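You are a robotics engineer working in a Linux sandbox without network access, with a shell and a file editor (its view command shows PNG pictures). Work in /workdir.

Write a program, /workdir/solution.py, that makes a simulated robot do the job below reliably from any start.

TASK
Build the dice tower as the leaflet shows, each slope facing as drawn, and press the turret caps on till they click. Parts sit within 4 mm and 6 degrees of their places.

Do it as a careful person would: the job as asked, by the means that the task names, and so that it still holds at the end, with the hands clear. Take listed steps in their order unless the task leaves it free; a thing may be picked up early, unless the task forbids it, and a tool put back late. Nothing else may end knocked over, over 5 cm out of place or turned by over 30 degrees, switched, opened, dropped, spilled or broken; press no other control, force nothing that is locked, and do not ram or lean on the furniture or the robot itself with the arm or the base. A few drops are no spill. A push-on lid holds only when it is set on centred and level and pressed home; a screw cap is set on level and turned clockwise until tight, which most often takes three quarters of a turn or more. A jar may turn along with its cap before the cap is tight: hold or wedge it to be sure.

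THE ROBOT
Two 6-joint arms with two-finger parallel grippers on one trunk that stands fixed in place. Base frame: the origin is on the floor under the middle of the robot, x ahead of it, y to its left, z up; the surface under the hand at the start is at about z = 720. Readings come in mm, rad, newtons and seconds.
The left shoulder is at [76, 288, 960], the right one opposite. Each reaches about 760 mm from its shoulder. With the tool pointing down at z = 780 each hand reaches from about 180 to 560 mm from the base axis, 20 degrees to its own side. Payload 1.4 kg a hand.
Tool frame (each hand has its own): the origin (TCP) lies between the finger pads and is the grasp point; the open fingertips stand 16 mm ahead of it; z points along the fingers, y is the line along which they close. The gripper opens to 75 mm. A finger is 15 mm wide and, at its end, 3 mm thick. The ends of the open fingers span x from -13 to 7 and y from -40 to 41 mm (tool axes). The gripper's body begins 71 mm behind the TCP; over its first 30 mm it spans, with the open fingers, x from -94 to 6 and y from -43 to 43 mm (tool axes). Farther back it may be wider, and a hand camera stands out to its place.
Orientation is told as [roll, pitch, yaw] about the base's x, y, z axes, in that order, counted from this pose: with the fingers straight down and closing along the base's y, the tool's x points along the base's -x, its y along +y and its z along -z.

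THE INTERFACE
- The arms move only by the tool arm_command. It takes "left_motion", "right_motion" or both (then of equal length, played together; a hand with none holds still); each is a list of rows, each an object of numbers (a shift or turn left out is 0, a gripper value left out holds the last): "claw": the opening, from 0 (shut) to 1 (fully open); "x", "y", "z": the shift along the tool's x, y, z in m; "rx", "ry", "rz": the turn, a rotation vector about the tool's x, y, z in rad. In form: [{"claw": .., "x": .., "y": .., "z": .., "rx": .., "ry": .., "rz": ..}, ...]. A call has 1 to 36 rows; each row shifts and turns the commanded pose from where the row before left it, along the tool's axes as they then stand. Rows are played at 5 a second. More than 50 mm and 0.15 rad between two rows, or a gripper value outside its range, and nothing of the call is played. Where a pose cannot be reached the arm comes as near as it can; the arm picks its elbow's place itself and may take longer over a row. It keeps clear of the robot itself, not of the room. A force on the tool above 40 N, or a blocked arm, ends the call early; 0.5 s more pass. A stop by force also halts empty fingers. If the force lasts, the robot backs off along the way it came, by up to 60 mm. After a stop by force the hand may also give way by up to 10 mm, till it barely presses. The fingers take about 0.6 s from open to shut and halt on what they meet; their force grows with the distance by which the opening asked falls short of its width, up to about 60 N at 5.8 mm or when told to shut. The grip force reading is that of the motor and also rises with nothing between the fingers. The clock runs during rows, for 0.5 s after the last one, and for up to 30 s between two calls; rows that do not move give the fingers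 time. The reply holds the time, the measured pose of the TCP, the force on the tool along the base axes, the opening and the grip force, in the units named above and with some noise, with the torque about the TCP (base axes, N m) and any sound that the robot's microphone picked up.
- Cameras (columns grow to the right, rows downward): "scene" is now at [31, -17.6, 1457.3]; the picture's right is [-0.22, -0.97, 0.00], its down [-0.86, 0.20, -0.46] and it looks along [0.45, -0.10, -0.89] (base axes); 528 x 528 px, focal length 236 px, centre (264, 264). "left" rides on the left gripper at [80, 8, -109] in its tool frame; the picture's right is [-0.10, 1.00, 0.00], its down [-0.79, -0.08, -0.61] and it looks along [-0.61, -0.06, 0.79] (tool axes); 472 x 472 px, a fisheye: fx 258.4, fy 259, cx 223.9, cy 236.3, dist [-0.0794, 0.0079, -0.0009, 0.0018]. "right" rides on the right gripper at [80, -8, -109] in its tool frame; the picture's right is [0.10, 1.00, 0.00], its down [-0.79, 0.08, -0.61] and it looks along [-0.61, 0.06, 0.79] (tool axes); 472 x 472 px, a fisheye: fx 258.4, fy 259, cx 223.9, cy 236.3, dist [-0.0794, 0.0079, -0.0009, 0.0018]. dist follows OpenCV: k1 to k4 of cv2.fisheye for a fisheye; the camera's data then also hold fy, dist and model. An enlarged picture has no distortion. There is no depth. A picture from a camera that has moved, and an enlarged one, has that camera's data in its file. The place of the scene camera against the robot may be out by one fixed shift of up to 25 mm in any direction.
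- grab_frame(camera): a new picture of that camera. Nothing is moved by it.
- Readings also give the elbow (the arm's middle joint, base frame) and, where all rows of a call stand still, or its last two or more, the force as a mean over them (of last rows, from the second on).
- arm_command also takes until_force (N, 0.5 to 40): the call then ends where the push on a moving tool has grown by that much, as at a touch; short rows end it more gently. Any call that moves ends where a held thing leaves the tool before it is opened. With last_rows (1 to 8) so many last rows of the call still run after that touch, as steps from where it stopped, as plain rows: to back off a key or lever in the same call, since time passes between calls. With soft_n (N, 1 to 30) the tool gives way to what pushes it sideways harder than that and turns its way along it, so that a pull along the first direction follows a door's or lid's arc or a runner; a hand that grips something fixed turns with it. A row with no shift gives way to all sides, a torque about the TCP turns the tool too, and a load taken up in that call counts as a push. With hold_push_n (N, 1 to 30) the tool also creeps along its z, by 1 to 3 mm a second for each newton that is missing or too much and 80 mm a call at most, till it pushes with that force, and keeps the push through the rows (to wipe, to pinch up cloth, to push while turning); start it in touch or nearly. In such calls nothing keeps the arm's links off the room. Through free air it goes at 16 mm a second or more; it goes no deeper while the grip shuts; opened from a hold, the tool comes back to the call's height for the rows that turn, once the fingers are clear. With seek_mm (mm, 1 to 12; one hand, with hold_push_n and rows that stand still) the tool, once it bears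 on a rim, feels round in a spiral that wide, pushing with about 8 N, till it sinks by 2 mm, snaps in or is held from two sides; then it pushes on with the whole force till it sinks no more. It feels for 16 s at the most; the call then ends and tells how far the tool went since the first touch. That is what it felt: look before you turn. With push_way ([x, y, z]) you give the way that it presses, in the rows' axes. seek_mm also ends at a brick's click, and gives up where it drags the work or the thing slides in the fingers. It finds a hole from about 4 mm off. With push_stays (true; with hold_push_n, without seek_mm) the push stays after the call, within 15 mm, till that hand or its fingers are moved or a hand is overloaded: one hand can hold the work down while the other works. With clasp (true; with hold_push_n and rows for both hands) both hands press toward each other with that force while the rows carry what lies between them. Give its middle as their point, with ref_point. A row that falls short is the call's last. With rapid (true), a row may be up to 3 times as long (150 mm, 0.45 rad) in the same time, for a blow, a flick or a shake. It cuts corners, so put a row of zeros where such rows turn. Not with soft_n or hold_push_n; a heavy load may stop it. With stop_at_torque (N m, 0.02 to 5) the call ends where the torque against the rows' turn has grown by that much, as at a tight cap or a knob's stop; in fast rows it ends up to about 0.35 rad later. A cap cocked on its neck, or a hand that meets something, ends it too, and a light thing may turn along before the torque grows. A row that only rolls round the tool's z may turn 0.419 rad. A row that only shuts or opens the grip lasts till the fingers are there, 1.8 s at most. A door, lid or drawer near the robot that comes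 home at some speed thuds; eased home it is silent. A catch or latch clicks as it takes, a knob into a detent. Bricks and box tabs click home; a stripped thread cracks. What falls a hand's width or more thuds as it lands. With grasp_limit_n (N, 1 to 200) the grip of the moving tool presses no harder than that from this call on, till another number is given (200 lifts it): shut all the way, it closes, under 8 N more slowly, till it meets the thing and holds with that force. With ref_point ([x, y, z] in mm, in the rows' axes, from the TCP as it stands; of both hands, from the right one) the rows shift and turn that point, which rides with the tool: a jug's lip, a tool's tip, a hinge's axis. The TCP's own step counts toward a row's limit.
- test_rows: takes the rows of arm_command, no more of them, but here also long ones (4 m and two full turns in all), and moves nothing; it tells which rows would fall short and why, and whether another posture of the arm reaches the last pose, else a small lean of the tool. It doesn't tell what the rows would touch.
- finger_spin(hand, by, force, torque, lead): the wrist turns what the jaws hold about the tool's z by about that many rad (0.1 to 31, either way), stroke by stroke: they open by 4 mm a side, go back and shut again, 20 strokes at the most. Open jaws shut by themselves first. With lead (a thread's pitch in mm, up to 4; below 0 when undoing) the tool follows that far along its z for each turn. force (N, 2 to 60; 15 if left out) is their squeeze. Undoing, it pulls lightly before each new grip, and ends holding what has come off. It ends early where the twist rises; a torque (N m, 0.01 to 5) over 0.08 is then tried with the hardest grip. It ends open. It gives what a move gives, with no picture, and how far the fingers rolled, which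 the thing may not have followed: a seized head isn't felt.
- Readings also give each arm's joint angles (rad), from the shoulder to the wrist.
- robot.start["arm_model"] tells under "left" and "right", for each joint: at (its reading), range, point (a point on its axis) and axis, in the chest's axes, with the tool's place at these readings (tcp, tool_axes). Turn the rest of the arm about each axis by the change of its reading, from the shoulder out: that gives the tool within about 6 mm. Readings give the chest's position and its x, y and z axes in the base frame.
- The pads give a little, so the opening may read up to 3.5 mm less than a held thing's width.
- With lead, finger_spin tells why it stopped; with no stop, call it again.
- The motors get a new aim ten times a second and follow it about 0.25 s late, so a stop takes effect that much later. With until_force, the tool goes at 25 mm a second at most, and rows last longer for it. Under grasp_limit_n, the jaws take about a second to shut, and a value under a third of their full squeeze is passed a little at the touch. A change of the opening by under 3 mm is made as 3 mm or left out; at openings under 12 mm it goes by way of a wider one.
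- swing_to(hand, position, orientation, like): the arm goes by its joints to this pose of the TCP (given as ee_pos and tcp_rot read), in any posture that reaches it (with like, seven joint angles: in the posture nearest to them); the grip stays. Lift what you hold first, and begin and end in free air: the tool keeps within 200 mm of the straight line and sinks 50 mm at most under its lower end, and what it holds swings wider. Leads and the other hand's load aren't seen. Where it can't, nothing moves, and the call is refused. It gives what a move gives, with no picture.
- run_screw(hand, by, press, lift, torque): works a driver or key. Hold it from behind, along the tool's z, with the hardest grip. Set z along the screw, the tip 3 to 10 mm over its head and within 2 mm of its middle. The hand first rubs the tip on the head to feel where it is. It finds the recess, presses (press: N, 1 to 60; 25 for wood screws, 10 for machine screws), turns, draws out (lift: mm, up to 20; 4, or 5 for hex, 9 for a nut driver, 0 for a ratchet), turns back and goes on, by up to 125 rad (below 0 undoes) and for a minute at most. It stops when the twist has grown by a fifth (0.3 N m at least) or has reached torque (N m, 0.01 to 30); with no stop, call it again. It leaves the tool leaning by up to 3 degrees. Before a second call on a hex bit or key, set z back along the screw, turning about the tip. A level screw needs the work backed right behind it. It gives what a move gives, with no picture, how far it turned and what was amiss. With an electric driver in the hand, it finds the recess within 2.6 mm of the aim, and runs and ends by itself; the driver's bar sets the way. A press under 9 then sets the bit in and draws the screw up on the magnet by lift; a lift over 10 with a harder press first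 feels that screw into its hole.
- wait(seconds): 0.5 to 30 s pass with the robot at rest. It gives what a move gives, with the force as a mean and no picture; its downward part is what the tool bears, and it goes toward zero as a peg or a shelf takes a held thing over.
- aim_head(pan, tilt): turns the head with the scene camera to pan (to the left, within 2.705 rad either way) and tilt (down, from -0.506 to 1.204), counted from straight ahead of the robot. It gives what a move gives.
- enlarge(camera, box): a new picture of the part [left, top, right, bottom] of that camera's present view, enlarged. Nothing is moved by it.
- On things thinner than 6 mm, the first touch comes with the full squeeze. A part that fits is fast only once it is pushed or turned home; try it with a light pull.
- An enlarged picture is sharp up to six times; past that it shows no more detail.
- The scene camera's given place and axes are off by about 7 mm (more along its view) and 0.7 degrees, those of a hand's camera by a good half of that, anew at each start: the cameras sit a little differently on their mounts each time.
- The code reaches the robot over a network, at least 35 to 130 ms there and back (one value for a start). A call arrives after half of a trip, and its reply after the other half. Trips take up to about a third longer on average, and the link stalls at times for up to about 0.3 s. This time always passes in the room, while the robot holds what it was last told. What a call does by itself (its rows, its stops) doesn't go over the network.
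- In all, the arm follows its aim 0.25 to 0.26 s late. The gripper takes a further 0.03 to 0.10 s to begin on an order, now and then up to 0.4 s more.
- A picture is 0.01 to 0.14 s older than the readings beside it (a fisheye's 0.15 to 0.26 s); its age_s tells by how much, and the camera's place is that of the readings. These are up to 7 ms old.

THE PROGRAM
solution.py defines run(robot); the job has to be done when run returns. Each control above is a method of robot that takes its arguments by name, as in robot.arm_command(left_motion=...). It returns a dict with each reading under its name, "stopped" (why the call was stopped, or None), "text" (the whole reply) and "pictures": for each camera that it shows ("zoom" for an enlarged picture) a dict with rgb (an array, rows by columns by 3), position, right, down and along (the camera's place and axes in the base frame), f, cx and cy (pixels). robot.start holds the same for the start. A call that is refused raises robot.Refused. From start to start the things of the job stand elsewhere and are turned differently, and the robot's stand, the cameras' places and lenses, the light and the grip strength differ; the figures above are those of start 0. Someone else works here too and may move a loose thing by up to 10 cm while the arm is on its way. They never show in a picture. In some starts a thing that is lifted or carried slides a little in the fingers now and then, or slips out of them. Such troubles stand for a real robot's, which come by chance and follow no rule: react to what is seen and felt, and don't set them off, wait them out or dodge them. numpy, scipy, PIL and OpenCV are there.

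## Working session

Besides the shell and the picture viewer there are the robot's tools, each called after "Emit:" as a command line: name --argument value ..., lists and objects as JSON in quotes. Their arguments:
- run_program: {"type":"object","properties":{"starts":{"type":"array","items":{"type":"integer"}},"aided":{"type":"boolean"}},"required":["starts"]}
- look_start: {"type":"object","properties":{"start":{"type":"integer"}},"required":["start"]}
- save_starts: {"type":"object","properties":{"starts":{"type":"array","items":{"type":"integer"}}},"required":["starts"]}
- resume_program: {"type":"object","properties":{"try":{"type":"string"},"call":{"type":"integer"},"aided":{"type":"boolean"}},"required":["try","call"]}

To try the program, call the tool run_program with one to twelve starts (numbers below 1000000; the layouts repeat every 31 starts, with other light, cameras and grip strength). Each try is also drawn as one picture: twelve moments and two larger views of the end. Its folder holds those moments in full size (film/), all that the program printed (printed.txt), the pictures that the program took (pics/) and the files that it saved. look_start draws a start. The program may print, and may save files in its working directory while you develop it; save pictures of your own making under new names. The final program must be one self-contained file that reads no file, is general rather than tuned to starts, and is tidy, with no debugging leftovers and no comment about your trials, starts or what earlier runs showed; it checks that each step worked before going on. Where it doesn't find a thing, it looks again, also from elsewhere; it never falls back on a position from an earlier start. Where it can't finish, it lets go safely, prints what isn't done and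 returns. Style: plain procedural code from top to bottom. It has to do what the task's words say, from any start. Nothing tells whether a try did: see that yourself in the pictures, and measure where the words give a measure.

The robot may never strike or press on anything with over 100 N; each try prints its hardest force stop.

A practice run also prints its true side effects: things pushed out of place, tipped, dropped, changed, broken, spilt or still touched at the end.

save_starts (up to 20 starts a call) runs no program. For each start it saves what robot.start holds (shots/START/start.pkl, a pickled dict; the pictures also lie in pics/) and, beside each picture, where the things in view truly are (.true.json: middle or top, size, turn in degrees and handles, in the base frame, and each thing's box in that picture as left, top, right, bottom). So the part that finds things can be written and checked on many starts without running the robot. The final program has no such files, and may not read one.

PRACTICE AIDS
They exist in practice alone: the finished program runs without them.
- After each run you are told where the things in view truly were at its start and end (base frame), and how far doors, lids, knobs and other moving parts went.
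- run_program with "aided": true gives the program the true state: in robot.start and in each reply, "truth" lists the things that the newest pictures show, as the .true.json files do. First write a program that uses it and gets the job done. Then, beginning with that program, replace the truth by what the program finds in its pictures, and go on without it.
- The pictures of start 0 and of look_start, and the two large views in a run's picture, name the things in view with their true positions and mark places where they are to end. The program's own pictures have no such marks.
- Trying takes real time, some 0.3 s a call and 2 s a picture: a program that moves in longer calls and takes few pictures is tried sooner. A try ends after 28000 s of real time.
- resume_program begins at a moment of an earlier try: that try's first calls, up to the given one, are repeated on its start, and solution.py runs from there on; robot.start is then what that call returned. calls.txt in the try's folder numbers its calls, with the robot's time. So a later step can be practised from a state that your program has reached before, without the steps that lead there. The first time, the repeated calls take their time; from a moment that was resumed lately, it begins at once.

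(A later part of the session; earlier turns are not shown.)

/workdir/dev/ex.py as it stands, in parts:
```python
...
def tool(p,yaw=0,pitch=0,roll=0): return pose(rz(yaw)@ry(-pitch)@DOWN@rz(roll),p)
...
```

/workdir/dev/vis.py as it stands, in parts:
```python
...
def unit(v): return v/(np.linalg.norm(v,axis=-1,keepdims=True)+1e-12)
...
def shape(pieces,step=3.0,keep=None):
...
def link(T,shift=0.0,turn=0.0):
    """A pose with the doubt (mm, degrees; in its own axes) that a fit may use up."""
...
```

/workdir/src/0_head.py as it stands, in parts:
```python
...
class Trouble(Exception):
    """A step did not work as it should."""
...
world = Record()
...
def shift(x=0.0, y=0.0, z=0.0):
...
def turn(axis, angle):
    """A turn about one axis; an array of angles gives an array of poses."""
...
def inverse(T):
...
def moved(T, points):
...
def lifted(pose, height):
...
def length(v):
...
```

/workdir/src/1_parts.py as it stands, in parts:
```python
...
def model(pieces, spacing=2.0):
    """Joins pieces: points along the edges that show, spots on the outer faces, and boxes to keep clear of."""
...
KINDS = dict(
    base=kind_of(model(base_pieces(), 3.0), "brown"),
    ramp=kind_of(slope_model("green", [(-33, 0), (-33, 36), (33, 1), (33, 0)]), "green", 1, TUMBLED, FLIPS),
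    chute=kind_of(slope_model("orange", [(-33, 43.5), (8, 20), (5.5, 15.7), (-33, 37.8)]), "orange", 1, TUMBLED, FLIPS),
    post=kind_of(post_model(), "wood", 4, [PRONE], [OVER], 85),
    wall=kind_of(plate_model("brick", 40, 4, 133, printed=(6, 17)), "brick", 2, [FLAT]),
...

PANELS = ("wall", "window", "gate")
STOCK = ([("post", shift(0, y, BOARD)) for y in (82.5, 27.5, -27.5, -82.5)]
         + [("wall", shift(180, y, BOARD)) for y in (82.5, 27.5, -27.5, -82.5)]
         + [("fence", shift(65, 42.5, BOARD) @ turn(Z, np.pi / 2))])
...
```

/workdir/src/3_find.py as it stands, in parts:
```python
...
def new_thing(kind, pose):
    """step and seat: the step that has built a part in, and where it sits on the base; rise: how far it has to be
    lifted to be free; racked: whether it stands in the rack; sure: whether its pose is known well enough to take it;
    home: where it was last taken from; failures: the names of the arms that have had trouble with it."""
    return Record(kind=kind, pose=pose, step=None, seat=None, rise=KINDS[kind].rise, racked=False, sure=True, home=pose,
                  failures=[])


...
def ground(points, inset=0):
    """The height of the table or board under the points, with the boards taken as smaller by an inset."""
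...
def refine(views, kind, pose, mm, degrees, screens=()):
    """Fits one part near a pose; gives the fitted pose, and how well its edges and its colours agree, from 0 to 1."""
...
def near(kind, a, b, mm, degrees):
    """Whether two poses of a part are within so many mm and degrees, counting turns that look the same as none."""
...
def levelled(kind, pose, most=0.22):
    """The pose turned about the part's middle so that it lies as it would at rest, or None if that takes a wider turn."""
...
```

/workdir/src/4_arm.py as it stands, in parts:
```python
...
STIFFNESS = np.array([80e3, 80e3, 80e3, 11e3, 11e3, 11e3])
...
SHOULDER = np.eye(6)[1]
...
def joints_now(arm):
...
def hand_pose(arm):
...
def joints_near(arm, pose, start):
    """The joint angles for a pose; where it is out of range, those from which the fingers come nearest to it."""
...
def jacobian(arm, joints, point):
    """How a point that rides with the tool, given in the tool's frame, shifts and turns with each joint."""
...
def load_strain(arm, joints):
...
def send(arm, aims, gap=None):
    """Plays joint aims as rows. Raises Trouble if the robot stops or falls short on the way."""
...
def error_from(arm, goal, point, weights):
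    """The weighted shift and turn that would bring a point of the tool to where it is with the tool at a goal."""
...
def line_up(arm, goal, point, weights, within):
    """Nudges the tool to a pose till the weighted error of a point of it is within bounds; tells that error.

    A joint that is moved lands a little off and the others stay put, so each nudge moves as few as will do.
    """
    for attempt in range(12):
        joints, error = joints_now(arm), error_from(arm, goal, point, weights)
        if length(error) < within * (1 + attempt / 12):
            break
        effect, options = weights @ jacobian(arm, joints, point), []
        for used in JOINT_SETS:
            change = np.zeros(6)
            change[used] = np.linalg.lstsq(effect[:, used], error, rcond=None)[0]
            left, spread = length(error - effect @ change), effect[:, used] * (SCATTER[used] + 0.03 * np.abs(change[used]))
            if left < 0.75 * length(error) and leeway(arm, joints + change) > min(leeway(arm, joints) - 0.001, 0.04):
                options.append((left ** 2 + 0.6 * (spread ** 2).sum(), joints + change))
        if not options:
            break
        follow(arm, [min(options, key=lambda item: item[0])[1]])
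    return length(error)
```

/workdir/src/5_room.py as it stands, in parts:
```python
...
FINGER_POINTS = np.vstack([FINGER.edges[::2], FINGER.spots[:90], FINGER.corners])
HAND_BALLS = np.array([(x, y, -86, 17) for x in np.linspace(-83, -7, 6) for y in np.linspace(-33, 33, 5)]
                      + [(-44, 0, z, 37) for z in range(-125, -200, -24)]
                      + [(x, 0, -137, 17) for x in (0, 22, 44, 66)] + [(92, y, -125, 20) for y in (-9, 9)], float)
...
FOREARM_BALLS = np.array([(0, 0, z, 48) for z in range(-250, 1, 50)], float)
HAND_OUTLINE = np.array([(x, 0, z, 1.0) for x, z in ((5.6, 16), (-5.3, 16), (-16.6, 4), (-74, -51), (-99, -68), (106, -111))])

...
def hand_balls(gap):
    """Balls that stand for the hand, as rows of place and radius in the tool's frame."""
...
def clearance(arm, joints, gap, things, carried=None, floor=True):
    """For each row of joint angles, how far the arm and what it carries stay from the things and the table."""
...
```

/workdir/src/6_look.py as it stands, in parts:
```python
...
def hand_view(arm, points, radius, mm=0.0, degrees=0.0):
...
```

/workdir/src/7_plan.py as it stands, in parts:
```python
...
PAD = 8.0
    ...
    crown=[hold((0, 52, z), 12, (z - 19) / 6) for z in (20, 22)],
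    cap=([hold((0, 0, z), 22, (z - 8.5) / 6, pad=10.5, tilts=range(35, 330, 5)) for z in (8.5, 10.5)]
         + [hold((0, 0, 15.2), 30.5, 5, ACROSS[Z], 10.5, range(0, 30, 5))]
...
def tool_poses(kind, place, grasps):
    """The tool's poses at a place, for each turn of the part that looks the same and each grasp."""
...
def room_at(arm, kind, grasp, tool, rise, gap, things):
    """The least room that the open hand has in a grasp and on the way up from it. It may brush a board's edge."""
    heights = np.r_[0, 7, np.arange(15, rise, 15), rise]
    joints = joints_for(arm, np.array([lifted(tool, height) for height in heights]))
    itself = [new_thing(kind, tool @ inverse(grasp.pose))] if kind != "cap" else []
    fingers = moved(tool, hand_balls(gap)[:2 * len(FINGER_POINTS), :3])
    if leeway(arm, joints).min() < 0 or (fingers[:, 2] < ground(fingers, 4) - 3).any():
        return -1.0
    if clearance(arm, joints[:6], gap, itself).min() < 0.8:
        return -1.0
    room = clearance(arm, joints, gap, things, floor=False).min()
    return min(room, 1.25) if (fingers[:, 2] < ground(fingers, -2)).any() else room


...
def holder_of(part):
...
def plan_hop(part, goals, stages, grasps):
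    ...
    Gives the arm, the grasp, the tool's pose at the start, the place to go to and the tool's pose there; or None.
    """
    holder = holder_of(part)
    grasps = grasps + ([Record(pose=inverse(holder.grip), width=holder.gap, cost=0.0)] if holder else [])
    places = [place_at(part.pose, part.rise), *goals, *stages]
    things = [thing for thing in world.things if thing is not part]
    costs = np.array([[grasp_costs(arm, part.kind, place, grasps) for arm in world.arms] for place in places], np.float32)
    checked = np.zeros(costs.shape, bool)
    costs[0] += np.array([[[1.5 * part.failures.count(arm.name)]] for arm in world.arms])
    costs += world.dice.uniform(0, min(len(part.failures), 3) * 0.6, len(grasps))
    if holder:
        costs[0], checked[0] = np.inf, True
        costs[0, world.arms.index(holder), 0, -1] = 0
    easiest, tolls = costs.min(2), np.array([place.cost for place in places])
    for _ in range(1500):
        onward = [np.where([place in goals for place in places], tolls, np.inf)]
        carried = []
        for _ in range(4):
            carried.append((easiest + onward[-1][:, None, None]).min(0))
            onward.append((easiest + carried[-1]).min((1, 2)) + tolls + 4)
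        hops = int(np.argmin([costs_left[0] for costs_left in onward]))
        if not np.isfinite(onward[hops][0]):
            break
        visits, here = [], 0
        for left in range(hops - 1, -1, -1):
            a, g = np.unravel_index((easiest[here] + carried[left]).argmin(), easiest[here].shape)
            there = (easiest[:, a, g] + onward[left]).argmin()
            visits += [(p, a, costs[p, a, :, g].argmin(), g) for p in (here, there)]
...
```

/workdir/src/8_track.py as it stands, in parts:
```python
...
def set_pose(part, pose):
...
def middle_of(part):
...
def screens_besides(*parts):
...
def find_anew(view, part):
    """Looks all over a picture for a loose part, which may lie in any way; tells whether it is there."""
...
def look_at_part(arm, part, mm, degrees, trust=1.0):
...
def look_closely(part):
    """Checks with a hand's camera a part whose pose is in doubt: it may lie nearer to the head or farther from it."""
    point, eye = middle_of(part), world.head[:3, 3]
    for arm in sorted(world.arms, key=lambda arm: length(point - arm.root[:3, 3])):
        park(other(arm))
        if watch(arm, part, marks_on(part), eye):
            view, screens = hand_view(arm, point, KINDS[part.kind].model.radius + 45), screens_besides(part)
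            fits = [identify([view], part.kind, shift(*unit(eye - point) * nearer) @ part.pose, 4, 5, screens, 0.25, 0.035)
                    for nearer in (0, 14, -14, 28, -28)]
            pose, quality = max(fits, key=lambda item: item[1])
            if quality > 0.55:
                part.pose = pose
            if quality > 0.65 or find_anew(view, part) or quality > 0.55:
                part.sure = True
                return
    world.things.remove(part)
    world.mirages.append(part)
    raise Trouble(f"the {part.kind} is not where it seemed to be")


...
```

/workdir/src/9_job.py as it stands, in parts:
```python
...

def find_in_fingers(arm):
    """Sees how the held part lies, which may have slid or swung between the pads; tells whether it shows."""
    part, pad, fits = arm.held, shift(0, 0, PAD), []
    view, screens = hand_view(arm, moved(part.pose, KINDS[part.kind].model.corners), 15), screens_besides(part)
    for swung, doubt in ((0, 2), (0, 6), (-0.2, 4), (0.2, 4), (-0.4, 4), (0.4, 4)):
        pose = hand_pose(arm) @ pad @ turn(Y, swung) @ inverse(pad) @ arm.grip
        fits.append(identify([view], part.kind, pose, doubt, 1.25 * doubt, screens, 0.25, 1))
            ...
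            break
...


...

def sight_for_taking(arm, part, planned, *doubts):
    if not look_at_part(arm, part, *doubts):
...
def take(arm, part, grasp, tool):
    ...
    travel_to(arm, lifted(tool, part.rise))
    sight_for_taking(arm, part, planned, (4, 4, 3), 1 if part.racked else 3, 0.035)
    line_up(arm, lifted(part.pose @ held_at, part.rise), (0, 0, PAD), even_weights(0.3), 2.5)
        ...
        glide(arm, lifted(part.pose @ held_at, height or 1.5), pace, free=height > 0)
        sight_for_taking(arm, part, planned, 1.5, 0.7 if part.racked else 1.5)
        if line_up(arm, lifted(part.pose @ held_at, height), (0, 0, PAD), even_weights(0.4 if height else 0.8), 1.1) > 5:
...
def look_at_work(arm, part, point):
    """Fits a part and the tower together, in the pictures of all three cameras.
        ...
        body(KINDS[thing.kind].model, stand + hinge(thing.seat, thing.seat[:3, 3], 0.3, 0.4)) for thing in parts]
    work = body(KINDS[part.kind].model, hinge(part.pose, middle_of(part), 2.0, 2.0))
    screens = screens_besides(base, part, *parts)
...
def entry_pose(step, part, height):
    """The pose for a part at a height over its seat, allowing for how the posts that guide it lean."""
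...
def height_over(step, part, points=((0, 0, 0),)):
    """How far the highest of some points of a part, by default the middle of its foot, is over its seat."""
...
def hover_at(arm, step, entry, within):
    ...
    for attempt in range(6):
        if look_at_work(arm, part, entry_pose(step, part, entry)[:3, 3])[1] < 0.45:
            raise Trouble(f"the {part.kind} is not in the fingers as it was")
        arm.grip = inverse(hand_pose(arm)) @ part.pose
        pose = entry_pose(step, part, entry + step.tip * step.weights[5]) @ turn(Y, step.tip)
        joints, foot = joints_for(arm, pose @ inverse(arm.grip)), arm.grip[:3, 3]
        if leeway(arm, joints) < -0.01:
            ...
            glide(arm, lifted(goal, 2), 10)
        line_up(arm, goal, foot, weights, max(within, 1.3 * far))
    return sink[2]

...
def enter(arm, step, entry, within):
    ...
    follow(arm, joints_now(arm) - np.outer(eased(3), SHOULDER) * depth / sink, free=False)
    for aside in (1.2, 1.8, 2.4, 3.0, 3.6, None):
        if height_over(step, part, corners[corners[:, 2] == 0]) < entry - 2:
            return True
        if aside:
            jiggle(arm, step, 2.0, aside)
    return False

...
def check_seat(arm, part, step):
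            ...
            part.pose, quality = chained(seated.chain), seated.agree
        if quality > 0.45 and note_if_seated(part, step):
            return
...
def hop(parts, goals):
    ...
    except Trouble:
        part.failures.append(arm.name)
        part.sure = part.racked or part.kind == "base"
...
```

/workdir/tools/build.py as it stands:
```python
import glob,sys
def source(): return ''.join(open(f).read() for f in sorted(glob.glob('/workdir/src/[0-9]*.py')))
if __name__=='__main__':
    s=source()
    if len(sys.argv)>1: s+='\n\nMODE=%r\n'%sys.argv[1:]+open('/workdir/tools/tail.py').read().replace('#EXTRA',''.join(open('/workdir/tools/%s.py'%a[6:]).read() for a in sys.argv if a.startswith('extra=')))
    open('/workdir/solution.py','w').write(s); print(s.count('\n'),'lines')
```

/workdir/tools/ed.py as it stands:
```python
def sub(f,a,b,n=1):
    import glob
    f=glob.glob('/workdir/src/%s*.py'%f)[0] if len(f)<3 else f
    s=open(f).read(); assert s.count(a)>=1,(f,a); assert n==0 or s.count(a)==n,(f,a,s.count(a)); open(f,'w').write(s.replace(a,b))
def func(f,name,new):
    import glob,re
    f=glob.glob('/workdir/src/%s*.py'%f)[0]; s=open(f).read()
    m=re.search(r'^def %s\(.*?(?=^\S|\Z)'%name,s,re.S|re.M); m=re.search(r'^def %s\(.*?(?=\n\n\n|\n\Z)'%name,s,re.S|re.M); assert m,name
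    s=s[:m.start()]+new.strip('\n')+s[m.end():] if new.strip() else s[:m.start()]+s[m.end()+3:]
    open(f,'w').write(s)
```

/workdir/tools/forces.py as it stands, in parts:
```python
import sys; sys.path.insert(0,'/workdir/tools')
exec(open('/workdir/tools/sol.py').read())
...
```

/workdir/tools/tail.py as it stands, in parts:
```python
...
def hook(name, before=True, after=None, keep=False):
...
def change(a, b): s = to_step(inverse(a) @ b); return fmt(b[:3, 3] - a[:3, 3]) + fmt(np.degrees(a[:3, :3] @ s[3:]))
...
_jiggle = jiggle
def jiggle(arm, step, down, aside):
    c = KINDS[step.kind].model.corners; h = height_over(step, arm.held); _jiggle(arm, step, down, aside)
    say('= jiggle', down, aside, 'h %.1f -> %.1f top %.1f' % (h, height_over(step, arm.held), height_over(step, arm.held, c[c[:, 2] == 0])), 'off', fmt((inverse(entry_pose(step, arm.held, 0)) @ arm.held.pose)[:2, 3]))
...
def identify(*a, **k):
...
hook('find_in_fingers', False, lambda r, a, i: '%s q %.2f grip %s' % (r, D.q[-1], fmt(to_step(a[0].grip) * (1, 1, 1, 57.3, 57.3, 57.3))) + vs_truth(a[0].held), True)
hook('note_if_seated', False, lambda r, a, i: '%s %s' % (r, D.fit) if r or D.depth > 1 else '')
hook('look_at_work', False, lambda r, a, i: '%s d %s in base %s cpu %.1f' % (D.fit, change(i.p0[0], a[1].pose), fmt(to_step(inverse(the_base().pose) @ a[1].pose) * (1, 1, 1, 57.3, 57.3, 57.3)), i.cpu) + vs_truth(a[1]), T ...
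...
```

```bash
cd /workdir && cat src/2_vision.py && sed -n '1,53p;116,283p' src/3_find.py
```

```text
# ---------------------------------------------------------------- fitting models to pictures

def link(pose, mm=0.0, degrees=0.0):
    """A pose that a fit may change, with its doubt along and about its own axes."""
    return Record(pose=pose.copy(), doubt=np.r_[np.ones(3) * mm, np.radians(np.ones(3) * degrees)])


def hinge(pose, point, mm, degrees):
    """A chain for a pose that is in doubt about a given point, in the axes that the pose is given in."""
    return [link(shift(*point), mm, degrees), link(shift(*-np.asarray(point)) @ pose)]


def chained(chain):
    T = np.eye(4)
    for part in chain:
        T = T @ part.pose
    return T


def body(shape, chain):
    return Record(model=shape, chain=chain)


def camera_pose(picture):
    u, _, v = np.linalg.svd(np.array([picture["right"], picture["down"], picture["along"]]).T)
    T = shift(*picture["position"])
    T[:3, :3] = u @ v
    return T


def as_view(picture, chain):
    light = cv2.GaussianBlur(picture["rgb"].astype(np.float32) ** 1.5 / 16, (0, 0), 0.7)
    return Record(rgb=picture["rgb"], light=light, chain=chain, far=None, f=picture["f"],
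                  centre=np.array([picture["cx"], picture["cy"]]) - 0.5, size=np.array(light.shape[1::-1]))


def pixels(view, points):
    """Where points, given in the camera's frame, lie in an enlarged picture."""
    return view.centre + view.f * points[..., :2] / np.maximum(points[..., 2:], 1e-3)


def hidden(solids, eyes, points):
    """Which of the points have one of the solids between them and the eye. A solid around the eye doesn't count."""
    hit = np.zeros(len(points), bool)
    reach, ray = length(eyes - points), unit(eyes - points)
    for piece in solids:
        middle = piece.points.mean(0)
        radius = length(piece.points - middle).max()
        ahead = ((middle - points) * ray).sum(1)
        i = np.flatnonzero(~hit & (length(middle - points) ** 2 - ahead ** 2 < radius ** 2) & (ahead > -radius))
        if len(i):
            rate = ray[i] @ piece.planes[:, :3].T
            t = -(points[i] @ piece.planes[:, :3].T + piece.planes[:, 3] + 0.15) / np.where(np.abs(rate) < 1e-9, 1e-9, rate)
            enter, leave = np.where(rate <= -1e-9, t, 0).max(1), np.where(rate > -1e-9, t, 1e9).min(1)
            hit[i] = (np.maximum(enter, 0) < leave) & (leave < reach[i])
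    return hit


def facing_edges(shape, eyes):
    ray = unit(eyes[..., None, :] - shape.edges)
    left, right = (ray * shape.left).sum(-1), (ray * shape.right).sum(-1)
    across = np.abs((ray * shape.along).sum(-1)) < 0.985
    return np.where(shape.smooth, left * right < 0, np.maximum(left, right) > 0.02) & across


def in_sight(view, thing, points, i, screens):
    """Those of the thing's points, numbered i, that lie in the picture with nothing in front of them."""
    pose, camera = chained(thing.chain), chained(view.chain)
    u = pixels(view, moved(inverse(camera) @ pose, points[i]))
    i = i[((u > 4) & (u < view.size - 5)).all(1)]
    for screen in screens:
        if len(i):
            into = inverse(chained(screen.chain))
            i = i[~hidden(screen.model.solids, moved(into, camera[:3, 3]), moved(into @ pose, points[i]))]
    return i


def seen_edges(view, thing, screens):
    eye = moved(inverse(chained(thing.chain)), chained(view.chain)[:3, 3])
    return in_sight(view, thing, thing.model.edges, np.flatnonzero(facing_edges(thing.model, eye)), screens)


def trace(view, thing, i):
    """Edge points in the picture: pixels, normals, places before the camera, and pixels along the normal per mm."""
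    into = inverse(chained(view.chain)) @ chained(thing.chain)
    places = moved(into, thing.model.edges[i])
    u = pixels(view, places)
    slope = np.stack([pixels(view, places + 0.01 * axis) - u for axis in np.eye(3)], -1) * 100
    way = unit(np.einsum("nij,nj->ni", slope, thing.model.along[i] @ into[:3, :3].T))
    normal = np.c_[-way[:, 1], way[:, 0]]
    return u, normal, places, np.einsum("nij,ni->nj", slope, normal)


def nearest_edge(view, u, normal, reach):
    """How many pixels along its normal each point is from a step in colour, and how strong that is."""
    offsets = np.arange(-2 * reach - 1, 2 * reach + 2) * 0.5
    strip = 0
    for aside in (-1.5, 0, 1.5):
        p = ((u + aside * normal[:, ::-1] * (1, -1))[:, None] + normal[:, None] * offsets[:, None]).astype(np.float32)
        strip = strip + cv2.remap(view.light, p[..., 0], p[..., 1], cv2.INTER_LINEAR, borderMode=cv2.BORDER_REPLICATE)
    step = length((strip[:, 2:] - strip[:, :-2]) / (strip.mean(1, keepdims=True) + 60))
    peak = (step[:, 1:-1] >= step[:, :-2]) & (step[:, 1:-1] > step[:, 2:])
    k = np.argmax(peak * np.sqrt(np.minimum(step[:, 1:-1], 0.25)) * np.exp(-(offsets[2:-2] / reach) ** 2), axis=1)
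    row = np.arange(len(u))
    a, b, c = step[row, k], step[row, k + 1], step[row, k + 2]
    return offsets[k + 2] + 0.25 * np.clip((a - c) / np.minimum(a - 2 * b + c, -1e-6), -1, 1), b * peak[row, k]


def fit(views, bodies, screens=(), reaches=(6, 4, 3, 3, 2, 2)):
    """Moves all links in doubt till model edges lie on picture edges, and notes on each body how well they do."""
    chains = [item.chain for item in [*views, *bodies]]
    links = list({id(part): part for chain in chains for part in chain if part.doubt.any()}.values())
    column = {id(part): 6 * k for k, part in enumerate(links)}
    first = [inverse(part.pose) for part in links]
    prior = np.concatenate([1 / np.maximum(part.doubt, 1e-5) ** 2 for part in links])
    for thing in bodies:
        thing.agree, thing.count = 0.0, 0
    for number, reach in enumerate(reaches):
        if number in (0, len(reaches) // 2):
            pairs = [(view, k, seen_edges(view, thing, [*bodies, *screens])) for view in views for k, thing in enumerate(bodies)]
        found = []
        for view, k, i in pairs:
            if len(i):
                u, normal, places, gain = trace(view, bodies[k], i)
                camera = chained(view.chain)
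                places, gain, rows = moved(camera, places), gain @ camera[:3, :3].T, np.zeros((len(i), len(prior)))
                for sign, chain in ((1, bodies[k].chain), (-1, view.chain)):
                    for depth, part in enumerate(chain):
                        if id(part) in column:
                            frame = chained(chain[:depth + 1])
                            local, at = gain @ frame[:3, :3], column[id(part)]
                            rows[:, at:at + 6] += sign * np.c_[local, np.cross(moved(inverse(frame), places), local)]
                found.append((rows, *nearest_edge(view, u, normal, reach), np.full(len(i), k), length(gain)))
        if not found:
            return
        rows, miss, strength, owner, scale = map(np.concatenate, zip(*found))
        used = np.concatenate([to_step(before @ part.pose) for before, part in zip(first, links)])
        change = np.zeros(len(prior))
        for width in (0.6, 0.35, 0.25):
            weight = np.clip((strength - 0.015) / 0.08, 0, 1) / (1 + ((miss - rows @ change) / (width * reach)) ** 2) ** 2
            change = np.linalg.solve(rows.T @ (rows * weight[:, None]) + np.diag(prior), rows.T @ (weight * miss) - prior * used)
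        for part in links:
            part.pose = part.pose @ from_step(change[column[id(part)]:][:6])
    good = (np.abs(miss - rows @ change) < np.maximum(0.9, 0.12 * scale)) & (strength > 0.03)
    for k, thing in enumerate(bodies):
        thing.count = (owner == k).sum()
        thing.agree = good[owner == k].sum() / max(thing.count, 1)


def edge_distances(view):
    """For each of eight directions, how far (in quarter pixels) every pixel is from an edge that runs that way."""
    if view.far is None:
        level = cv2.GaussianBlur(np.log(view.light + 20), (0, 0), 0.7)
        gx, gy = cv2.Sobel(level, cv2.CV_32F, 1, 0), cv2.Sobel(level, cv2.CV_32F, 0, 1)
        xx, xy, yy = (np.einsum("ijk,ijk->ij", a, b) for a, b in ((gx, gx), (gx, gy), (gy, gy)))
        way, size = 0.5 * np.arctan2(2 * xy, xx - yy), 125 * np.sqrt(xx + yy)
        edge = cv2.Canny((size * np.cos(way)).astype(np.int16), (size * np.sin(way)).astype(np.int16), 25, 45, L2gradient=True)
        rows, columns = np.nonzero(edge)
        view.far = np.empty((8, *edge.shape), np.uint8)
        for k in range(8):
            alike, free = np.cos(2 * way[rows, columns] - k * np.pi / 4) > 0.8, np.ones_like(edge)
            free[rows[alike], columns[alike]] = 0
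            view.far[k] = np.minimum(cv2.distanceTransform(free, cv2.DIST_L2, 3) * 4, 255)
    return view.far


def direction_number(normal):
    return np.round(np.arctan2(normal[..., 1], normal[..., 0]) * 8 / np.pi).astype(int) % 8


def edge_worth(width):
    return (1 / (1 + (np.arange(256) / 4 / width) ** 2)).astype(np.float32)


def search(views, bodies, loose, screens=(), count=3000):
    """Moves one link, anywhere within its doubt, to where the most model edges lie near picture edges."""
    dice, found = np.random.default_rng(0), []
    for (number, view), thing in product(enumerate(views), bodies):
        on_body, on_view = ([part is loose for part in item.chain] for item in (thing, view))
        i = seen_edges(view, thing, [*bodies, *screens]) if any(on_body) != any(on_view) else []
        if len(i):
            sign, chain = (1, thing.chain[:on_body.index(True) + 1]) if any(on_body) else (-1, view.chain[:on_view.index(True) + 1])
            u, normal, places, _ = trace(view, thing, i)
            into = inverse(chained(view.chain)) @ chained(chain)
            local = moved(inverse(into), places)
            motions = [*np.eye(3), *(np.cross(axis, local) for axis in np.eye(3))]
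            slope = np.stack([pixels(view, moved(into, local + sign * 1e-4 * motion)) - u for motion in motions], -1) * 1e4
            found.append((u, slope * loose.doubt, direction_number(normal), np.full(len(i), number)))
    if not found:
        return
    u, slope, direction, owner = map(np.concatenate, zip(*found))
    some = dice.permutation(len(u))[:240]
    u, slope, direction, owner = u[some], slope[some], direction[some], owner[some]

    def score(trials, width):
        total = 0
        for number, view in enumerate(views):
            i = owner == number
            p = (slope[i] @ trials.T + u[i, :, None] + 0.5).astype(np.int32).clip(0, view.size[:, None] - 1)
            total = total + edge_worth(width)[edge_distances(view)[direction[i, None], p[:, 1], p[:, 0]]].sum(0)
        return total / len(u) - 0.004 * (trials ** 2).sum(1)

    gain = np.einsum("nij,nik->jk", slope, slope) / len(u)
    trials = np.vstack([np.zeros(6), dice.normal(size=(count, 6))])
    for width in np.geomspace(max(np.sqrt(np.trace(gain)) / 5, 2), 1.2, 6):
        best = trials[np.argsort(-score(trials, width))[:count // 30]]
        jitter = np.linalg.cholesky(np.linalg.inv(gain / (0.6 * width) ** 2 + 6 * np.eye(6)))
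        trials = np.vstack([best, np.repeat(best, 14, 0) + dice.normal(size=(14 * len(best), 6)) @ jitter.T])
    loose.pose = loose.pose @ from_step(trials[score(trials, 1.2).argmax()] * loose.doubt)


# ---------------------------------------------------------------- finding things on the table

# Redness, yellowness and log brightness of each paint, and how far the first two may stray.
PAINTS = dict(brown=(0.15, 0.10, -0.6, 0.05), felt=(-0.17, 0.18, -0.8, 0.05), dowel=(0.05, 0.10, 0.5, 0.04),
              green=(-0.28, 0.29, -0.6, 0.08), pale=(0.02, 0.05, 0.3, 0.045), orange=(0.32, 0.18, -0.2, 0.06),
              wood=(0.22, 0.15, -0.6, 0.07), brick=(0.08, 0.13, 0.25, 0.04), red=(0.45, 0.06, -0.6, 0.07),
              glass=(-0.05, 0.02, 0.05, 0.05), grey=(-0.01, 0.01, -0.15, 0.035), yellow=(0.14, 0.30, -0.2, 0.06),
              blue=(-0.09, -0.24, -0.2, 0.09), table=(-0.01, 0.02, 0.0, 0.03), board=(0.09, 0.13, 0.3, 0.04),
              paper=(0.0, 0.01, 0.7, 0.03))
PAINT_NUMBER = {name: k for k, name in enumerate(PAINTS)}
UNSEEN = ("leaflet", "mast", "trunk", "clutter")


def paint_likeness():
    """For each paint, how like it every one of 32 x 32 x 32 colours is."""
    r, g, b = (np.indices((32, 32, 32)).reshape(3, -1) * 8 + 9) / 94
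    total = r + g + b
    return np.array([np.exp(-0.5 * (((r - g) / total - red) ** 2 + ((g - b) / total - yellow) ** 2) / stray ** 2
                            - 0.5 * ((np.log(total / 3) - bright) / 0.9) ** 2)
                     for red, yellow, bright, stray in PAINTS.values()], np.float32)


LIKENESS = paint_likeness()


def colour_numbers(rgb):
    levels = rgb.astype(np.uint16) >> 3
    return levels[..., 0] << 10 | levels[..., 1] << 5 | levels[..., 2]


def likeness(view, points, paints):
    """How like the given paints the picture is where it shows these points of the room."""
    u = np.round(pixels(view, moved(inverse(chained(view.chain)), points))).astype(int).clip(0, view.size - 1)
    return LIKENESS[paints, colour_numbers(view.rgb[u[..., 1], u[..., 0]])]


def paint_numbers(names):
    return np.array([PAINT_NUMBER[name] for name in names], int)


def colour_match(views, thing, screens):
    """How well the faces of a fitted body have the colours that they should, from 0 to 1."""
    shape, pose, found = thing.model, chained(thing.chain), []
    for view in views:
        eye = moved(inverse(pose), chained(view.chain)[:3, 3])
        i = np.flatnonzero((unit(eye - shape.spots[:900]) * shape.normals[:900]).sum(1) > 0.15)
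        i = in_sight(view, thing, shape.spots, i, [thing, *screens])
        found += list(likeness(view, moved(pose, shape.spots[i]), paint_numbers(shape.paints[i])))
    return np.mean(np.minimum(np.array(found) * 2, 1)) if found else 0.0



def scan(view, kind, rest, places, step, screens):
    """Tries a resting part at each place with every heading; gives the best score and pose for each place."""
    shape, camera, lying = KINDS[kind].model, chained(view.chain), resting(kind, rest)
    folds = KINDS[kind].folds if abs(rest[2, 2]) > 0.99 else 1
    count = int(np.ceil(6 * length(moved(lying, shape.corners)[:, :2]).max() / step / folds))
    poses = turn(Z, np.arange(count) * 2 * np.pi / folds / count) @ lying
    centre = places.mean(0)
    eyes = moved(inverse(shift(*centre) @ poses), camera[:3, 3])

    def template(points, facing, most):
        order = np.random.default_rng(0).permutation(len(points))
        i = order[np.argsort(~facing[:, order], axis=1, kind="stable")[:, :most]]
        room = moved(poses, points[i]) + centre
        clear = np.take_along_axis(facing, i, 1).ravel() & ~hidden(shape.solids, eyes.repeat(i.shape[1], 0), points[i].reshape(-1, 3))
        for screen in screens:
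            into = inverse(chained(screen.chain))
            clear &= ~hidden(screen.model.solids, moved(into, camera[:3, 3]), moved(into, room.reshape(-1, 3)))
        clear = clear.reshape(i.shape)
        return i, moved(inverse(camera), room).astype(np.float32), (clear / np.maximum(clear.sum(1, keepdims=True), most / 3))

    def lookup(points, offsets):
        p = points[None] + offsets[:, None, None]
        scale = np.float32(view.f) / p[..., 2]
        return [(p[..., k] * scale + np.float32(view.centre[k] + 0.5)).astype(np.int32).clip(0, view.size[k] - 1) for k in (1, 0)]

    i, edges, edge_share = template(shape.edges, facing_edges(shape, eyes), 110)
    way = pixels(view, edges + shape.along[i] @ np.swapaxes(poses[:, :3, :3], 1, 2) @ camera[:3, :3]) - pixels(view, edges)
    direction = direction_number(way[..., ::-1] * (-1, 1))
    facing = (unit(eyes[:, None] - shape.spots[:300]) * shape.normals[:300]).sum(-1) > 0.15
    j, spots, spot_share = template(shape.spots[:300], facing, 40)
    paints, worth = paint_numbers(shape.paints[:300])[j], edge_worth(0.45 * step * view.f / length(camera[:3, 3] - centre))
    scores = []
    for offsets in np.array_split(((places - centre) @ camera[:3, :3]).astype(np.float32), len(places) * count // 3000 + 1):
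        row, column = lookup(edges, offsets)
        lines = (worth[edge_distances(view)[direction, row, column]] * edge_share).sum(-1)
        row, column = lookup(spots, offsets)
        colours = (np.minimum(2 * LIKENESS[paints, colour_numbers(view.rgb[row, column])], 1) * spot_share).sum(-1)
        scores.append(lines * (0.15 + colours))
    scores = np.vstack(scores)
    return scores.max(1), poses[scores.argmax(1)]


def candidates(view, kind, rest, places, step, screens, most):
    """The best separate poses for a resting part among those places that show its paint nearby."""
    shape, lying = KINDS[kind].model, resting(kind, rest)
    spots = moved(spins(4) @ lying, shape.spots[shape.paints == KINDS[kind].paint][:10]).reshape(-1, 3)
    places = places[(likeness(view, places[:, None] + spots, PAINT_NUMBER[KINDS[kind].paint]) > 0.3).mean(1) > 0.2]
    cells, found = np.floor(places[:, :2] / 130), []
    for cell in np.unique(cells, axis=0):
        some = places[(cells == cell).all(1)]
        scores, poses = scan(view, kind, rest, some, step, screens)
        found += [(scores[k], shift(*some[k]) @ poses[k], some[k]) for k in np.argsort(-scores)[:60]]
    best = []
    for score, pose, place in sorted(found, key=lambda item: -item[0]):
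        if len(best) < most and all(length(place - other) > 2.2 * step for _, _, other in best):
            best.append((score, pose, place))
    return [(score, pose) for score, pose, _ in best]


def untwisted(kind, pose, before):
    """The turn of a round part about its own axis cannot be seen, so it is left as it was before."""
    return pose @ turn(Z, -to_step(inverse(before) @ pose)[5]) if KINDS[kind].folds > 4 else pose


def refine(views, kind, pose, mm, degrees, screens=()):
    """Fits one part near a pose; gives the fitted pose, and how well its edges and its colours agree, from 0 to 1."""
    shape = KINDS[kind].model
    part = body(shape, hinge(pose, moved(pose, shape.middle), mm, degrees))
    search(views, [part], part.chain[0], screens)
    fit(views, [part], screens, (4, 3, 2, 2))
    return untwisted(kind, chained(part.chain), pose), part.agree * min(part.count / 25, 1), colour_match(views, part, screens)


def near(kind, a, b, mm, degrees):
    """Whether two poses of a part are within so many mm and degrees, counting turns that look the same as none."""
    middle = KINDS[kind].model.middle
    angle = min(length(to_step(inverse(a @ spin) @ b)[3:]) for spin in spins(KINDS[kind].folds))
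    if KINDS[kind].folds > 4:
        angle = np.arccos(min(a[:3, 2] @ b[:3, 2], 1))
    return length(moved(a, middle) - moved(b, middle)) < mm and np.degrees(angle) < degrees


def overlap(kind, pose, things):
    """The share of a part that would lie within one of the things."""
    spots = moved(pose, KINDS[kind].model.spots[:150])
    return max([np.mean(box_distances(spots, thing.pose, KINDS[thing.kind].model.boxes) < 1.5) for thing in things], default=0)


def box_distances(points, pose, boxes):
    local = moved(inverse(pose), points)[..., None, :]
    beyond = np.maximum(boxes[:, 0] - local, local - boxes[:, 1])
    return (length(np.maximum(beyond, 0)) + np.minimum(beyond.max(-1), 0)).min(-1)


def as_screens(things):
    return [body(KINDS[thing.kind].model, [link(thing.pose)]) for thing in things if thing.kind not in UNSEEN]


def identify(views, kind, pose, mm, degrees, screens=(), colour_share=0.6, trust=0.0):
    """Like refine, but also tries the part turned in the ways that look much the same; gives a pose and its quality.

    Another turn has to be better by trust than the given one; with a trust of 1, none is tried.
    """
    fits = [refine(views, kind, pose, mm, degrees, screens)]
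    fits += [refine(views, kind, fits[0][0] @ flip, 1.5, 1.5, screens) for flip in KINDS[kind].lookalikes if trust < 1]
    for (turned, edges, _), flip in zip(fits[1:], KINDS[kind].lookalikes):
        if edges > fits[0][1]:
            fits[0] = max(fits[0], refine(views, kind, turned @ flip, 1.5, 1.5, screens), key=lambda item: item[1])
    fits = [(pose, edges * (1 - colour_share + colour_share * colours)) for pose, edges, colours in fits]
    return max(fits, key=lambda item: item[1] + 0.06 * (item[0][2, 2] > 0.9) + trust * (item is fits[0]))


def levelled(kind, pose, most=0.22):
    """The pose turned about the part's middle so that it lies as it would at rest, or None if that takes a wider turn."""
    if KINDS[kind].folds > 4:
        ups = [np.r_[unit(pose[2, :2]) * length(rest[2, :2]), rest[2, 2]] for rest in KINDS[kind].rests]
    else:
        ups = [(rest @ spin)[2, :3] for rest in KINDS[kind].rests for spin in spins(KINDS[kind].folds)]
    up = pose[:3, :3] @ max(ups, key=lambda up: up @ pose[2, :3])
    middle, axis = moved(pose, KINDS[kind].model.middle), np.cross(up, UP)
    righting = from_step(np.r_[0, 0, 0, unit(axis) * np.arcsin(min(length(axis), 1))])
    return shift(*middle) @ righting @ shift(*-middle) @ pose if up[2] > np.cos(most) else None


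def settled(kind, pose, mm=10):
    """The pose at which a part rests on the table or on a board, if one is within so many mm of the given pose."""
    level = levelled(kind, pose, min(mm / KINDS[kind].model.radius, 0.22))
    if level is None:
        return pose
    if KINDS[kind].folds > 4:
        level = level @ turn(Z, np.arctan2(level[2, 1], level[2, 0]))
    corners = moved(level, KINDS[kind].model.corners)
    drop = corners[:, 2].min() - ground(corners.mean(0))
    return shift(0, 0, -drop) @ level if abs(drop) < mm else pose


def find_parts(view, kind, wanted, rests, known, unsure=2.0, good=0.55):
    """Looks over the whole table for so many parts of a kind, besides the things that are known."""
    step = np.clip(KINDS[kind].model.radius / 14, 4, 9)
    places = np.stack(np.meshgrid(np.arange(160, 810, step), np.arange(-680, 680, step), [0.0]), -1).reshape(-1, 3)
    places[:, 2] = ground(places)
    local = moved(inverse(chained(view.chain)), places)
    pictured = (np.abs(pixels(view, local) / view.size - 0.5) < 0.5).all(1) & (local[:, 2] > 2 * KINDS[kind].model.radius)
    places = places[pictured & (depth_inside(world.table, places) > -15)]
    for leaflet in all_of("leaflet"):
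        places = places[box_distances(places + UP, leaflet.pose, KINDS["leaflet"].model.boxes) > 0]
    screens, found = as_screens(known), []
    tried = [item for rest in rests for item in candidates(view, kind, rest, places, step, screens, 3 * wanted + 2)]
    tried.sort(key=lambda item: -item[0])
    fitted = [identify([view], kind, pose, (0.55 * step, 0.55 * step, unsure), 3, screens)
              for score, pose in tried[:4 * wanted + min(2 * len(rests), 24)] if score > 0.5 * tried[0][0]]
    for pose, quality in sorted(fitted, key=lambda item: -item[1]):
        mirage = any(thing.kind == kind and near(kind, thing.pose, pose, 12, 12) for thing in world.mirages)
        if len(found) < wanted and quality > good and not mirage and overlap(kind, pose, known + found) < 0.25:
            found.append(new_thing(kind, pose))
    return found


def take_stock(view, rack):
    """Notes the parts that stand in the rack, and tells the panels apart by their colours."""
    for kind, place in STOCK:
        part, others = new_thing(kind, rack.pose @ place), [new_thing(k, rack.pose @ p) for k, p in STOCK if p is not place]
        if kind in PANELS:
            part.kind = max(PANELS, key=lambda panel: colour_match(
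                [view], body(KINDS[panel].model, [link(part.pose)]), as_screens(others)))
        part.racked = True
        world.things.append(part)
```

```bash
cd /workdir && cp -r src /tmp/src022 && cat > /tmp/e.py <<'E'
import sys; sys.path.insert(0,'/workdir/tools')
from ed import *
# heel of the hand
sub('5','''                      + [(-44, 0, z, 37)''','''                      + [(-84, y, -68, 12) for y in np.linspace(-33, 33, 5)]
                      + [(-44, 0, z, 37)''')
sub('5','(-16.6, 4), (-74, -51), (-99, -68), (106, -111))])','(-16.6, 4), (-97, -55), (102, -113))])\nHEEL = np.array([(-95, y, -57) for y in (-45, 0, 45)], float)')
sub('7','''    if clearance(arm, joints[:6], gap, itself).min() < 0.8:''','''    if (heel[:, 2] < ground(heel, -8)).any() or clearance(arm, joints[:6], gap, itself).min() < 0.8:''')
sub('7','''    fingers = moved(tool, hand_balls(gap)[:2 * len(FINGER_POINTS), :3])
''','''    fingers, heel = moved(tool, hand_balls(gap)[:2 * len(FINGER_POINTS), :3]), moved(tool, HEEL)
''')
sub('7','tilts=range(35, 330, 5)','tilts=range(37, 330, 5)')
# failures
sub('7','''    costs[0] += np.array([[[1.5 * part.failures.count(arm.name)]] for arm in world.arms])
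''','''    for arm, tool in part.failures:
        alike = np.einsum("...ij,ij", tool_poses(part.kind, places[0], grasps)[..., :3, :3], tool[:3, :3]) > 2.85
        costs[0, world.arms.index(arm)] += 1 + 2.5 * alike
''')
sub('7','+ tolls + 4)','+ tolls + 6)')
sub('9','part.failures.append(arm.name)','part.failures.append((arm, start))')
sub('3','failures: the names of the arms that have had trouble with it.','failures: the arm and the tool\'s pose of each grasp that has led to trouble.')
# grips
func('2','hinge','''
def hinge(pose, point, mm, degrees, axes=np.eye(4)):
    """A chain for a pose that is in doubt about a given point, along and about the axes of the room or of another pose."""
    frame = shift(*point - axes[:3, 3]) @ axes
    return [link(frame, mm, degrees), link(inverse(frame) @ pose)]
''')
sub('3','def refine(views, kind, pose, mm, degrees, screens=()):','def refine(views, kind, pose, mm, degrees, screens=(), axes=np.eye(4)):')
sub('3','hinge(pose, moved(pose, shape.middle), mm, degrees))','hinge(pose, moved(pose, shape.middle), mm, degrees, axes))')
sub('1','''PANELS = ("wall", "window", "gate")
''','''PANELS = ("wall", "window", "gate")
PLATES = (*PANELS, "fence")
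''')
func('9','find_in_fingers','''
def grip_doubts(part, mm, degrees):
    """The doubts of a part's pose along and about the tool's axes. A held plate cannot but lie flat between the pads."""
    return ((mm, 0.5, mm), (0.4, degrees, 0.4)) if part.kind in PLATES and holder_of(part) else (mm, degrees)


def allow_for_sliding(views, part):
    """Most edges of an upright part fit at any height, so this tries whether its ends fit better higher up or lower down."""
    fits = [refine(views, part.kind, lifted(part.pose, height), (0.4, 0.4, 2), 0.3, screens_besides(part))
            for height in (0, 5, -5, -10, -15)]
    set_pose(part, max(fits, key=lambda item: item[1] + 0.02 * (item is fits[0]))[0])


def find_in_fingers(arm):
    """Sees how the held part lies, which may have slid or swung between the pads; tells whether it shows."""
    part, pad, fits = arm.held, shift(0, 0, PAD), []
    view, screens = hand_view(arm, moved(part.pose, KINDS[part.kind].model.corners), 20), screens_besides(part)
    for swung, doubt in ((0, 2), (0, 6), (-0.2, 4), (0.2, 4), (-0.4, 4), (0.4, 4)):
        pose = hand_pose(arm) @ pad @ turn(Y, swung) @ inverse(pad) @ arm.grip
        pose, edges, colours = refine([view], part.kind, pose, *grip_doubts(part, doubt, 1.25 * doubt), screens, hand_pose(arm))
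        fits.append((pose, edges * (0.75 + 0.25 * colours)))
        if fits[-1][1] > 0.7:
            break
    pose, quality = max(fits, key=lambda item: item[1] + 0.05 * (item is fits[0]))
    if quality > 0.45:
        set_pose(part, pose)
        arm.grip = inverse(hand_pose(arm)) @ pose
    return quality > 0.45
''')
sub('9','hinge(part.pose, middle_of(part), 2.0, 2.0))','hinge(part.pose, middle_of(part), *grip_doubts(part, 2.0, 2.0), hand_pose(arm)))')
E
python3 /tmp/e.py; grep -n "hinge(" src/*.py | cut -c1-170
```

```text
src/2_vision.py:10:def hinge(pose, point, mm, degrees, axes=np.eye(4)):
src/3_find.py:184:    part = body(shape, hinge(pose, moved(pose, shape.middle), mm, degrees, axes))
src/6_look.py:21:    return as_view(enlarged(arm.name, pose, points, radius), hinge(pose, np.atleast_2d(points).mean(0), mm, degrees))
src/6_look.py:25:    return as_view(enlarged("scene", world.head, point, radius), hinge(world.head, point, mm, degrees))
src/6_look.py:61:    part = body(KINDS["base"].model, hinge(base.pose, middle, 5 * doubt, doubt))
src/6_look.py:113:    view.chain, rough = hinge(correction @ world.head, base.pose[:3, 3], 5, 0.8), correction @ rack.pose
src/9_job.py:153:    stand = hinge(base.pose, point, 2.0, 0.5)
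src/9_job.py:155:        body(KINDS[thing.kind].model, stand + hinge(thing.seat, thing.seat[:3, 3], 0.3, 0.4)) for thing in parts]
src/9_job.py:156:    work = body(KINDS[part.kind].model, hinge(part.pose, middle_of(part), *grip_doubts(part, 2.0, 2.0), hand_pose(arm)))
src/9_job.py:298:        seated = body(KINDS[part.kind].model, hinge(the_base().pose @ seat, middle_of(part), 0.4, 0.4))
```

```bash
cd /workdir && cat > /tmp/e.py <<'E'
import sys; sys.path.insert(0,'/workdir/tools')
from ed import *
sub('9','''        if look_at_work(arm, part, entry_pose(step, part, entry)[:3, 3])[1] < 0.45:
            raise Trouble(f"the {part.kind} is not in the fingers as it was")
        arm.grip = inverse(hand_pose(arm)) @ part.pose
        pose = entry_pose(step, part, entry + step.tip * step.weights[5]) @ turn(Y, step.tip)
''','''        views, quality = look_at_work(arm, part, entry_pose(step, part, entry)[:3, 3])
        if quality < 0.45:
            raise Trouble(f"the {part.kind} is not in the fingers as it was")
        if attempt == 0:
            allow_for_sliding(views, part)
        arm.grip = inverse(hand_pose(arm)) @ part.pose
        pose = entry_pose(step, part, entry + step.tip * step.weights[5]) @ turn(Y, step.tip)
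''')
sub('9','''        line_up(arm, goal, foot, weights, max(within, 1.3 * far))
    return sink[2]''','''        if line_up(arm, goal, foot, weights, max(within, 1.3 * far)) > 6:
            raise Trouble(f"something keeps the {part.kind} from its place")
    return sink[2]''')
func('9','jiggle','''
def jiggle(arm, step, down, aside, tip=0.0):
    """Bears down on the held part while pushing it in circles round its place and twisting it to and fro."""
    part, angles = arm.held, np.arange(1, 17) * np.pi / 8
    pose = entry_pose(step, part, height_over(step, part)) @ turn(Y, tip)
    joints = joints_near(arm, pose @ inverse(arm.grip), joints_now(arm))
    across = np.c_[np.cos(2 * angles), np.sin(2 * angles)] * step.weights[:2] @ pose[:2, :2].T
    wrenches = np.r_[aside * np.c_[across, np.zeros((16, 3)), 72 * np.sin(angles)], np.zeros((1, 6))] - down * np.eye(6)[2]
    loose = joints - arm.offsets + np.where(SHOULDER, arm.trail[1], arm.trail.mean(0)) + load_strain(arm, joints)
    send(arm, loose + wrenches @ jacobian(arm, joints, arm.grip[:3, 3]) / STIFFNESS)
''')
sub('9','''    for aside in (1.2, 1.8, 2.4, 3.0, 3.6, None):
        if height_over(step, part, corners[corners[:, 2] == 0]) < entry - 2:
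            return True
        if aside:
            jiggle(arm, step, 2.0, aside)
    return False''','''    for aside in (1.2, 1.7, 2.2, 2.7, None):
        if length((inverse(entry_pose(step, part, 0)) @ part.pose)[:2, 3] * step.weights[:2]) > 5:
            break
        if height_over(step, part, corners[corners[:, 2] == 0]) < entry - 2:
            return True
        if aside:
            jiggle(arm, step, 2.0, aside, step.tip)
    return False''')
sub('9','if quality > 0.45 and note_if_seated','if quality > 0.55 and note_if_seated')
# line_up gives up
sub('4','''    for attempt in range(12):
        joints, error = joints_now(arm), error_from(arm, goal, point, weights)
        if length(error) < within * (1 + attempt / 12):
            break
''','''    errors = []
    for attempt in range(12):
        joints, error = joints_now(arm), error_from(arm, goal, point, weights)
        errors.append(error)
        stuck = attempt > 3 and length(np.ptp(errors[-4:], axis=0)) < 0.2 * length(error)
        if length(error) < within * (1 + attempt / 12) or stuck:
            break
''')
sub('4','''    return length(error)''','''    return length(error_from(arm, goal, point, weights))''')
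# last look
func('9','sight_for_taking','''
def sight_for_taking(arm, part, planned, doubts, needed=True):
    if not look_at_part(arm, part, *doubts) and needed:
        raise Trouble(f"the {part.kind} is not where it was")
    if not near(part.kind, planned, part.pose, 16, 16):
        raise Replan
''')
sub('9','planned, (4, 4, 3), 1 if part.racked else 3, 0.035)','planned, ((4, 4, 3), 1 if part.racked else 3, 0.035))')
sub('9','planned, 1.5, 0.7 if part.racked else 1.5)','planned, (1.5, 0.7 if part.racked else 1.5), height > 0)')
sub('8','''            fits = [identify([view], part.kind, shift(*unit(eye - point) * nearer) @ part.pose, 4, 5, screens, 0.25, 0.035)
                    for nearer in (0, 14, -14, 28, -28)]
            pose, quality = max(fits, key=lambda item: item[1])
            if quality > 0.55:
                part.pose = pose
            if quality > 0.65 or find_anew(view, part) or quality > 0.55:
                part.sure = True
                return
''','''            poses = [shift(*unit(eye - point) * nearer) @ part.pose for nearer in (0, 14, -14, 28, -28)]
            poses += [part.pose] if find_anew(view, part) else []
            fits = [identify([view], part.kind, pose, 4, 5, screens, 0.25, 0.035) for pose in poses]
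            pose, quality = max(fits, key=lambda item: item[1] + 0.06 * (levelled(part.kind, item[0]) is not None))
            if quality > 0.55:
                part.pose, part.sure = pose, True
                return
''')
E
python3 /tmp/e.py; python3 tools/build.py dev=1; python3 tools/names.py; sed -i 's/def jiggle(arm, step, down, aside):/def jiggle(arm, step, down, aside, *more):/; s/_jiggle(arm, step, down, aside)/_jiggle(arm, step, down, aside, *more)/' tools/tail.py; cat >> /tmp/t.txt <<'E'
E
python3 - <<'E'
import sys; sys.path.insert(0,'/workdir/tools')
from ed import *
sub('/workdir/tools/tail.py',"hook('note_if_seated'","hook('allow_for_sliding', False, lambda r, a, i: 'SLID ' + change(i.p0[0], a[1].pose) if length(i.p0[0][:3, 3] - a[1].pose[:3, 3]) > 1 else '')\nhook('note_if_seated'")
E
cat tools/dry2.py; nproc; free -g
```

```text
2365 lines
unused ['cap_hold', 'os', 'state']
longest line 279
from sol import *
def fake_hop(parts,goals):
    for part in parts:
        t0=time.process_time(); plan=plan_for(part,goals)
        if plan: break
    else: LOG.append('NONE:'+part.kind); raise Trouble
    arm,g,a,place,b=plan
    LOG.append('%s%s%s%.0f/%.0f'%(part.kind[:2],arm.name[0].upper(),'' if place in goals else '*',np.degrees(np.arccos(min(-a[2,2],1))),np.degrees(np.arccos(min(-b[2,2],1))))+('(%.0fs)'%(time.process_time()-t0) if time.process_time()-t0>3 else ''))
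    part.racked=False; set_pose(part,b@inverse(inverse(part.pose)@a))
    if place.step: note_if_seated(part,place.step)
    return place in goals
import sol; sol.hop=fake_hop
def prepare(st):
    if st>=10:
        run='017_start%d'%st; restore(run,[s for s in states(run) if s[2]=='do_step'][0]); world.things.append(new_thing('trunk',shift(0,0,720)))
    else: load_world(st)
    for t in world.things: t.racked=t.kind in ('post','fence',*PANELS)
def until(k):
    for _ in range(80):
        if len(built_in())>=k: break
        do_step()
if __name__=='__main__':
    for st in eval(sys.argv[1]):
        prepare(st); LOG=[]
        try: until(int(sys.argv[2]))
        except Trouble as e: LOG.append('FAIL')
        print(st,'site',world.site[:2,3],'%.2f'%heading(world.site),' '.join(LOG),flush=True)
2
               total        used        free      shared  buff/cache   available
Mem:               3           0           3           0           0           3
Swap:              0           0           0
```

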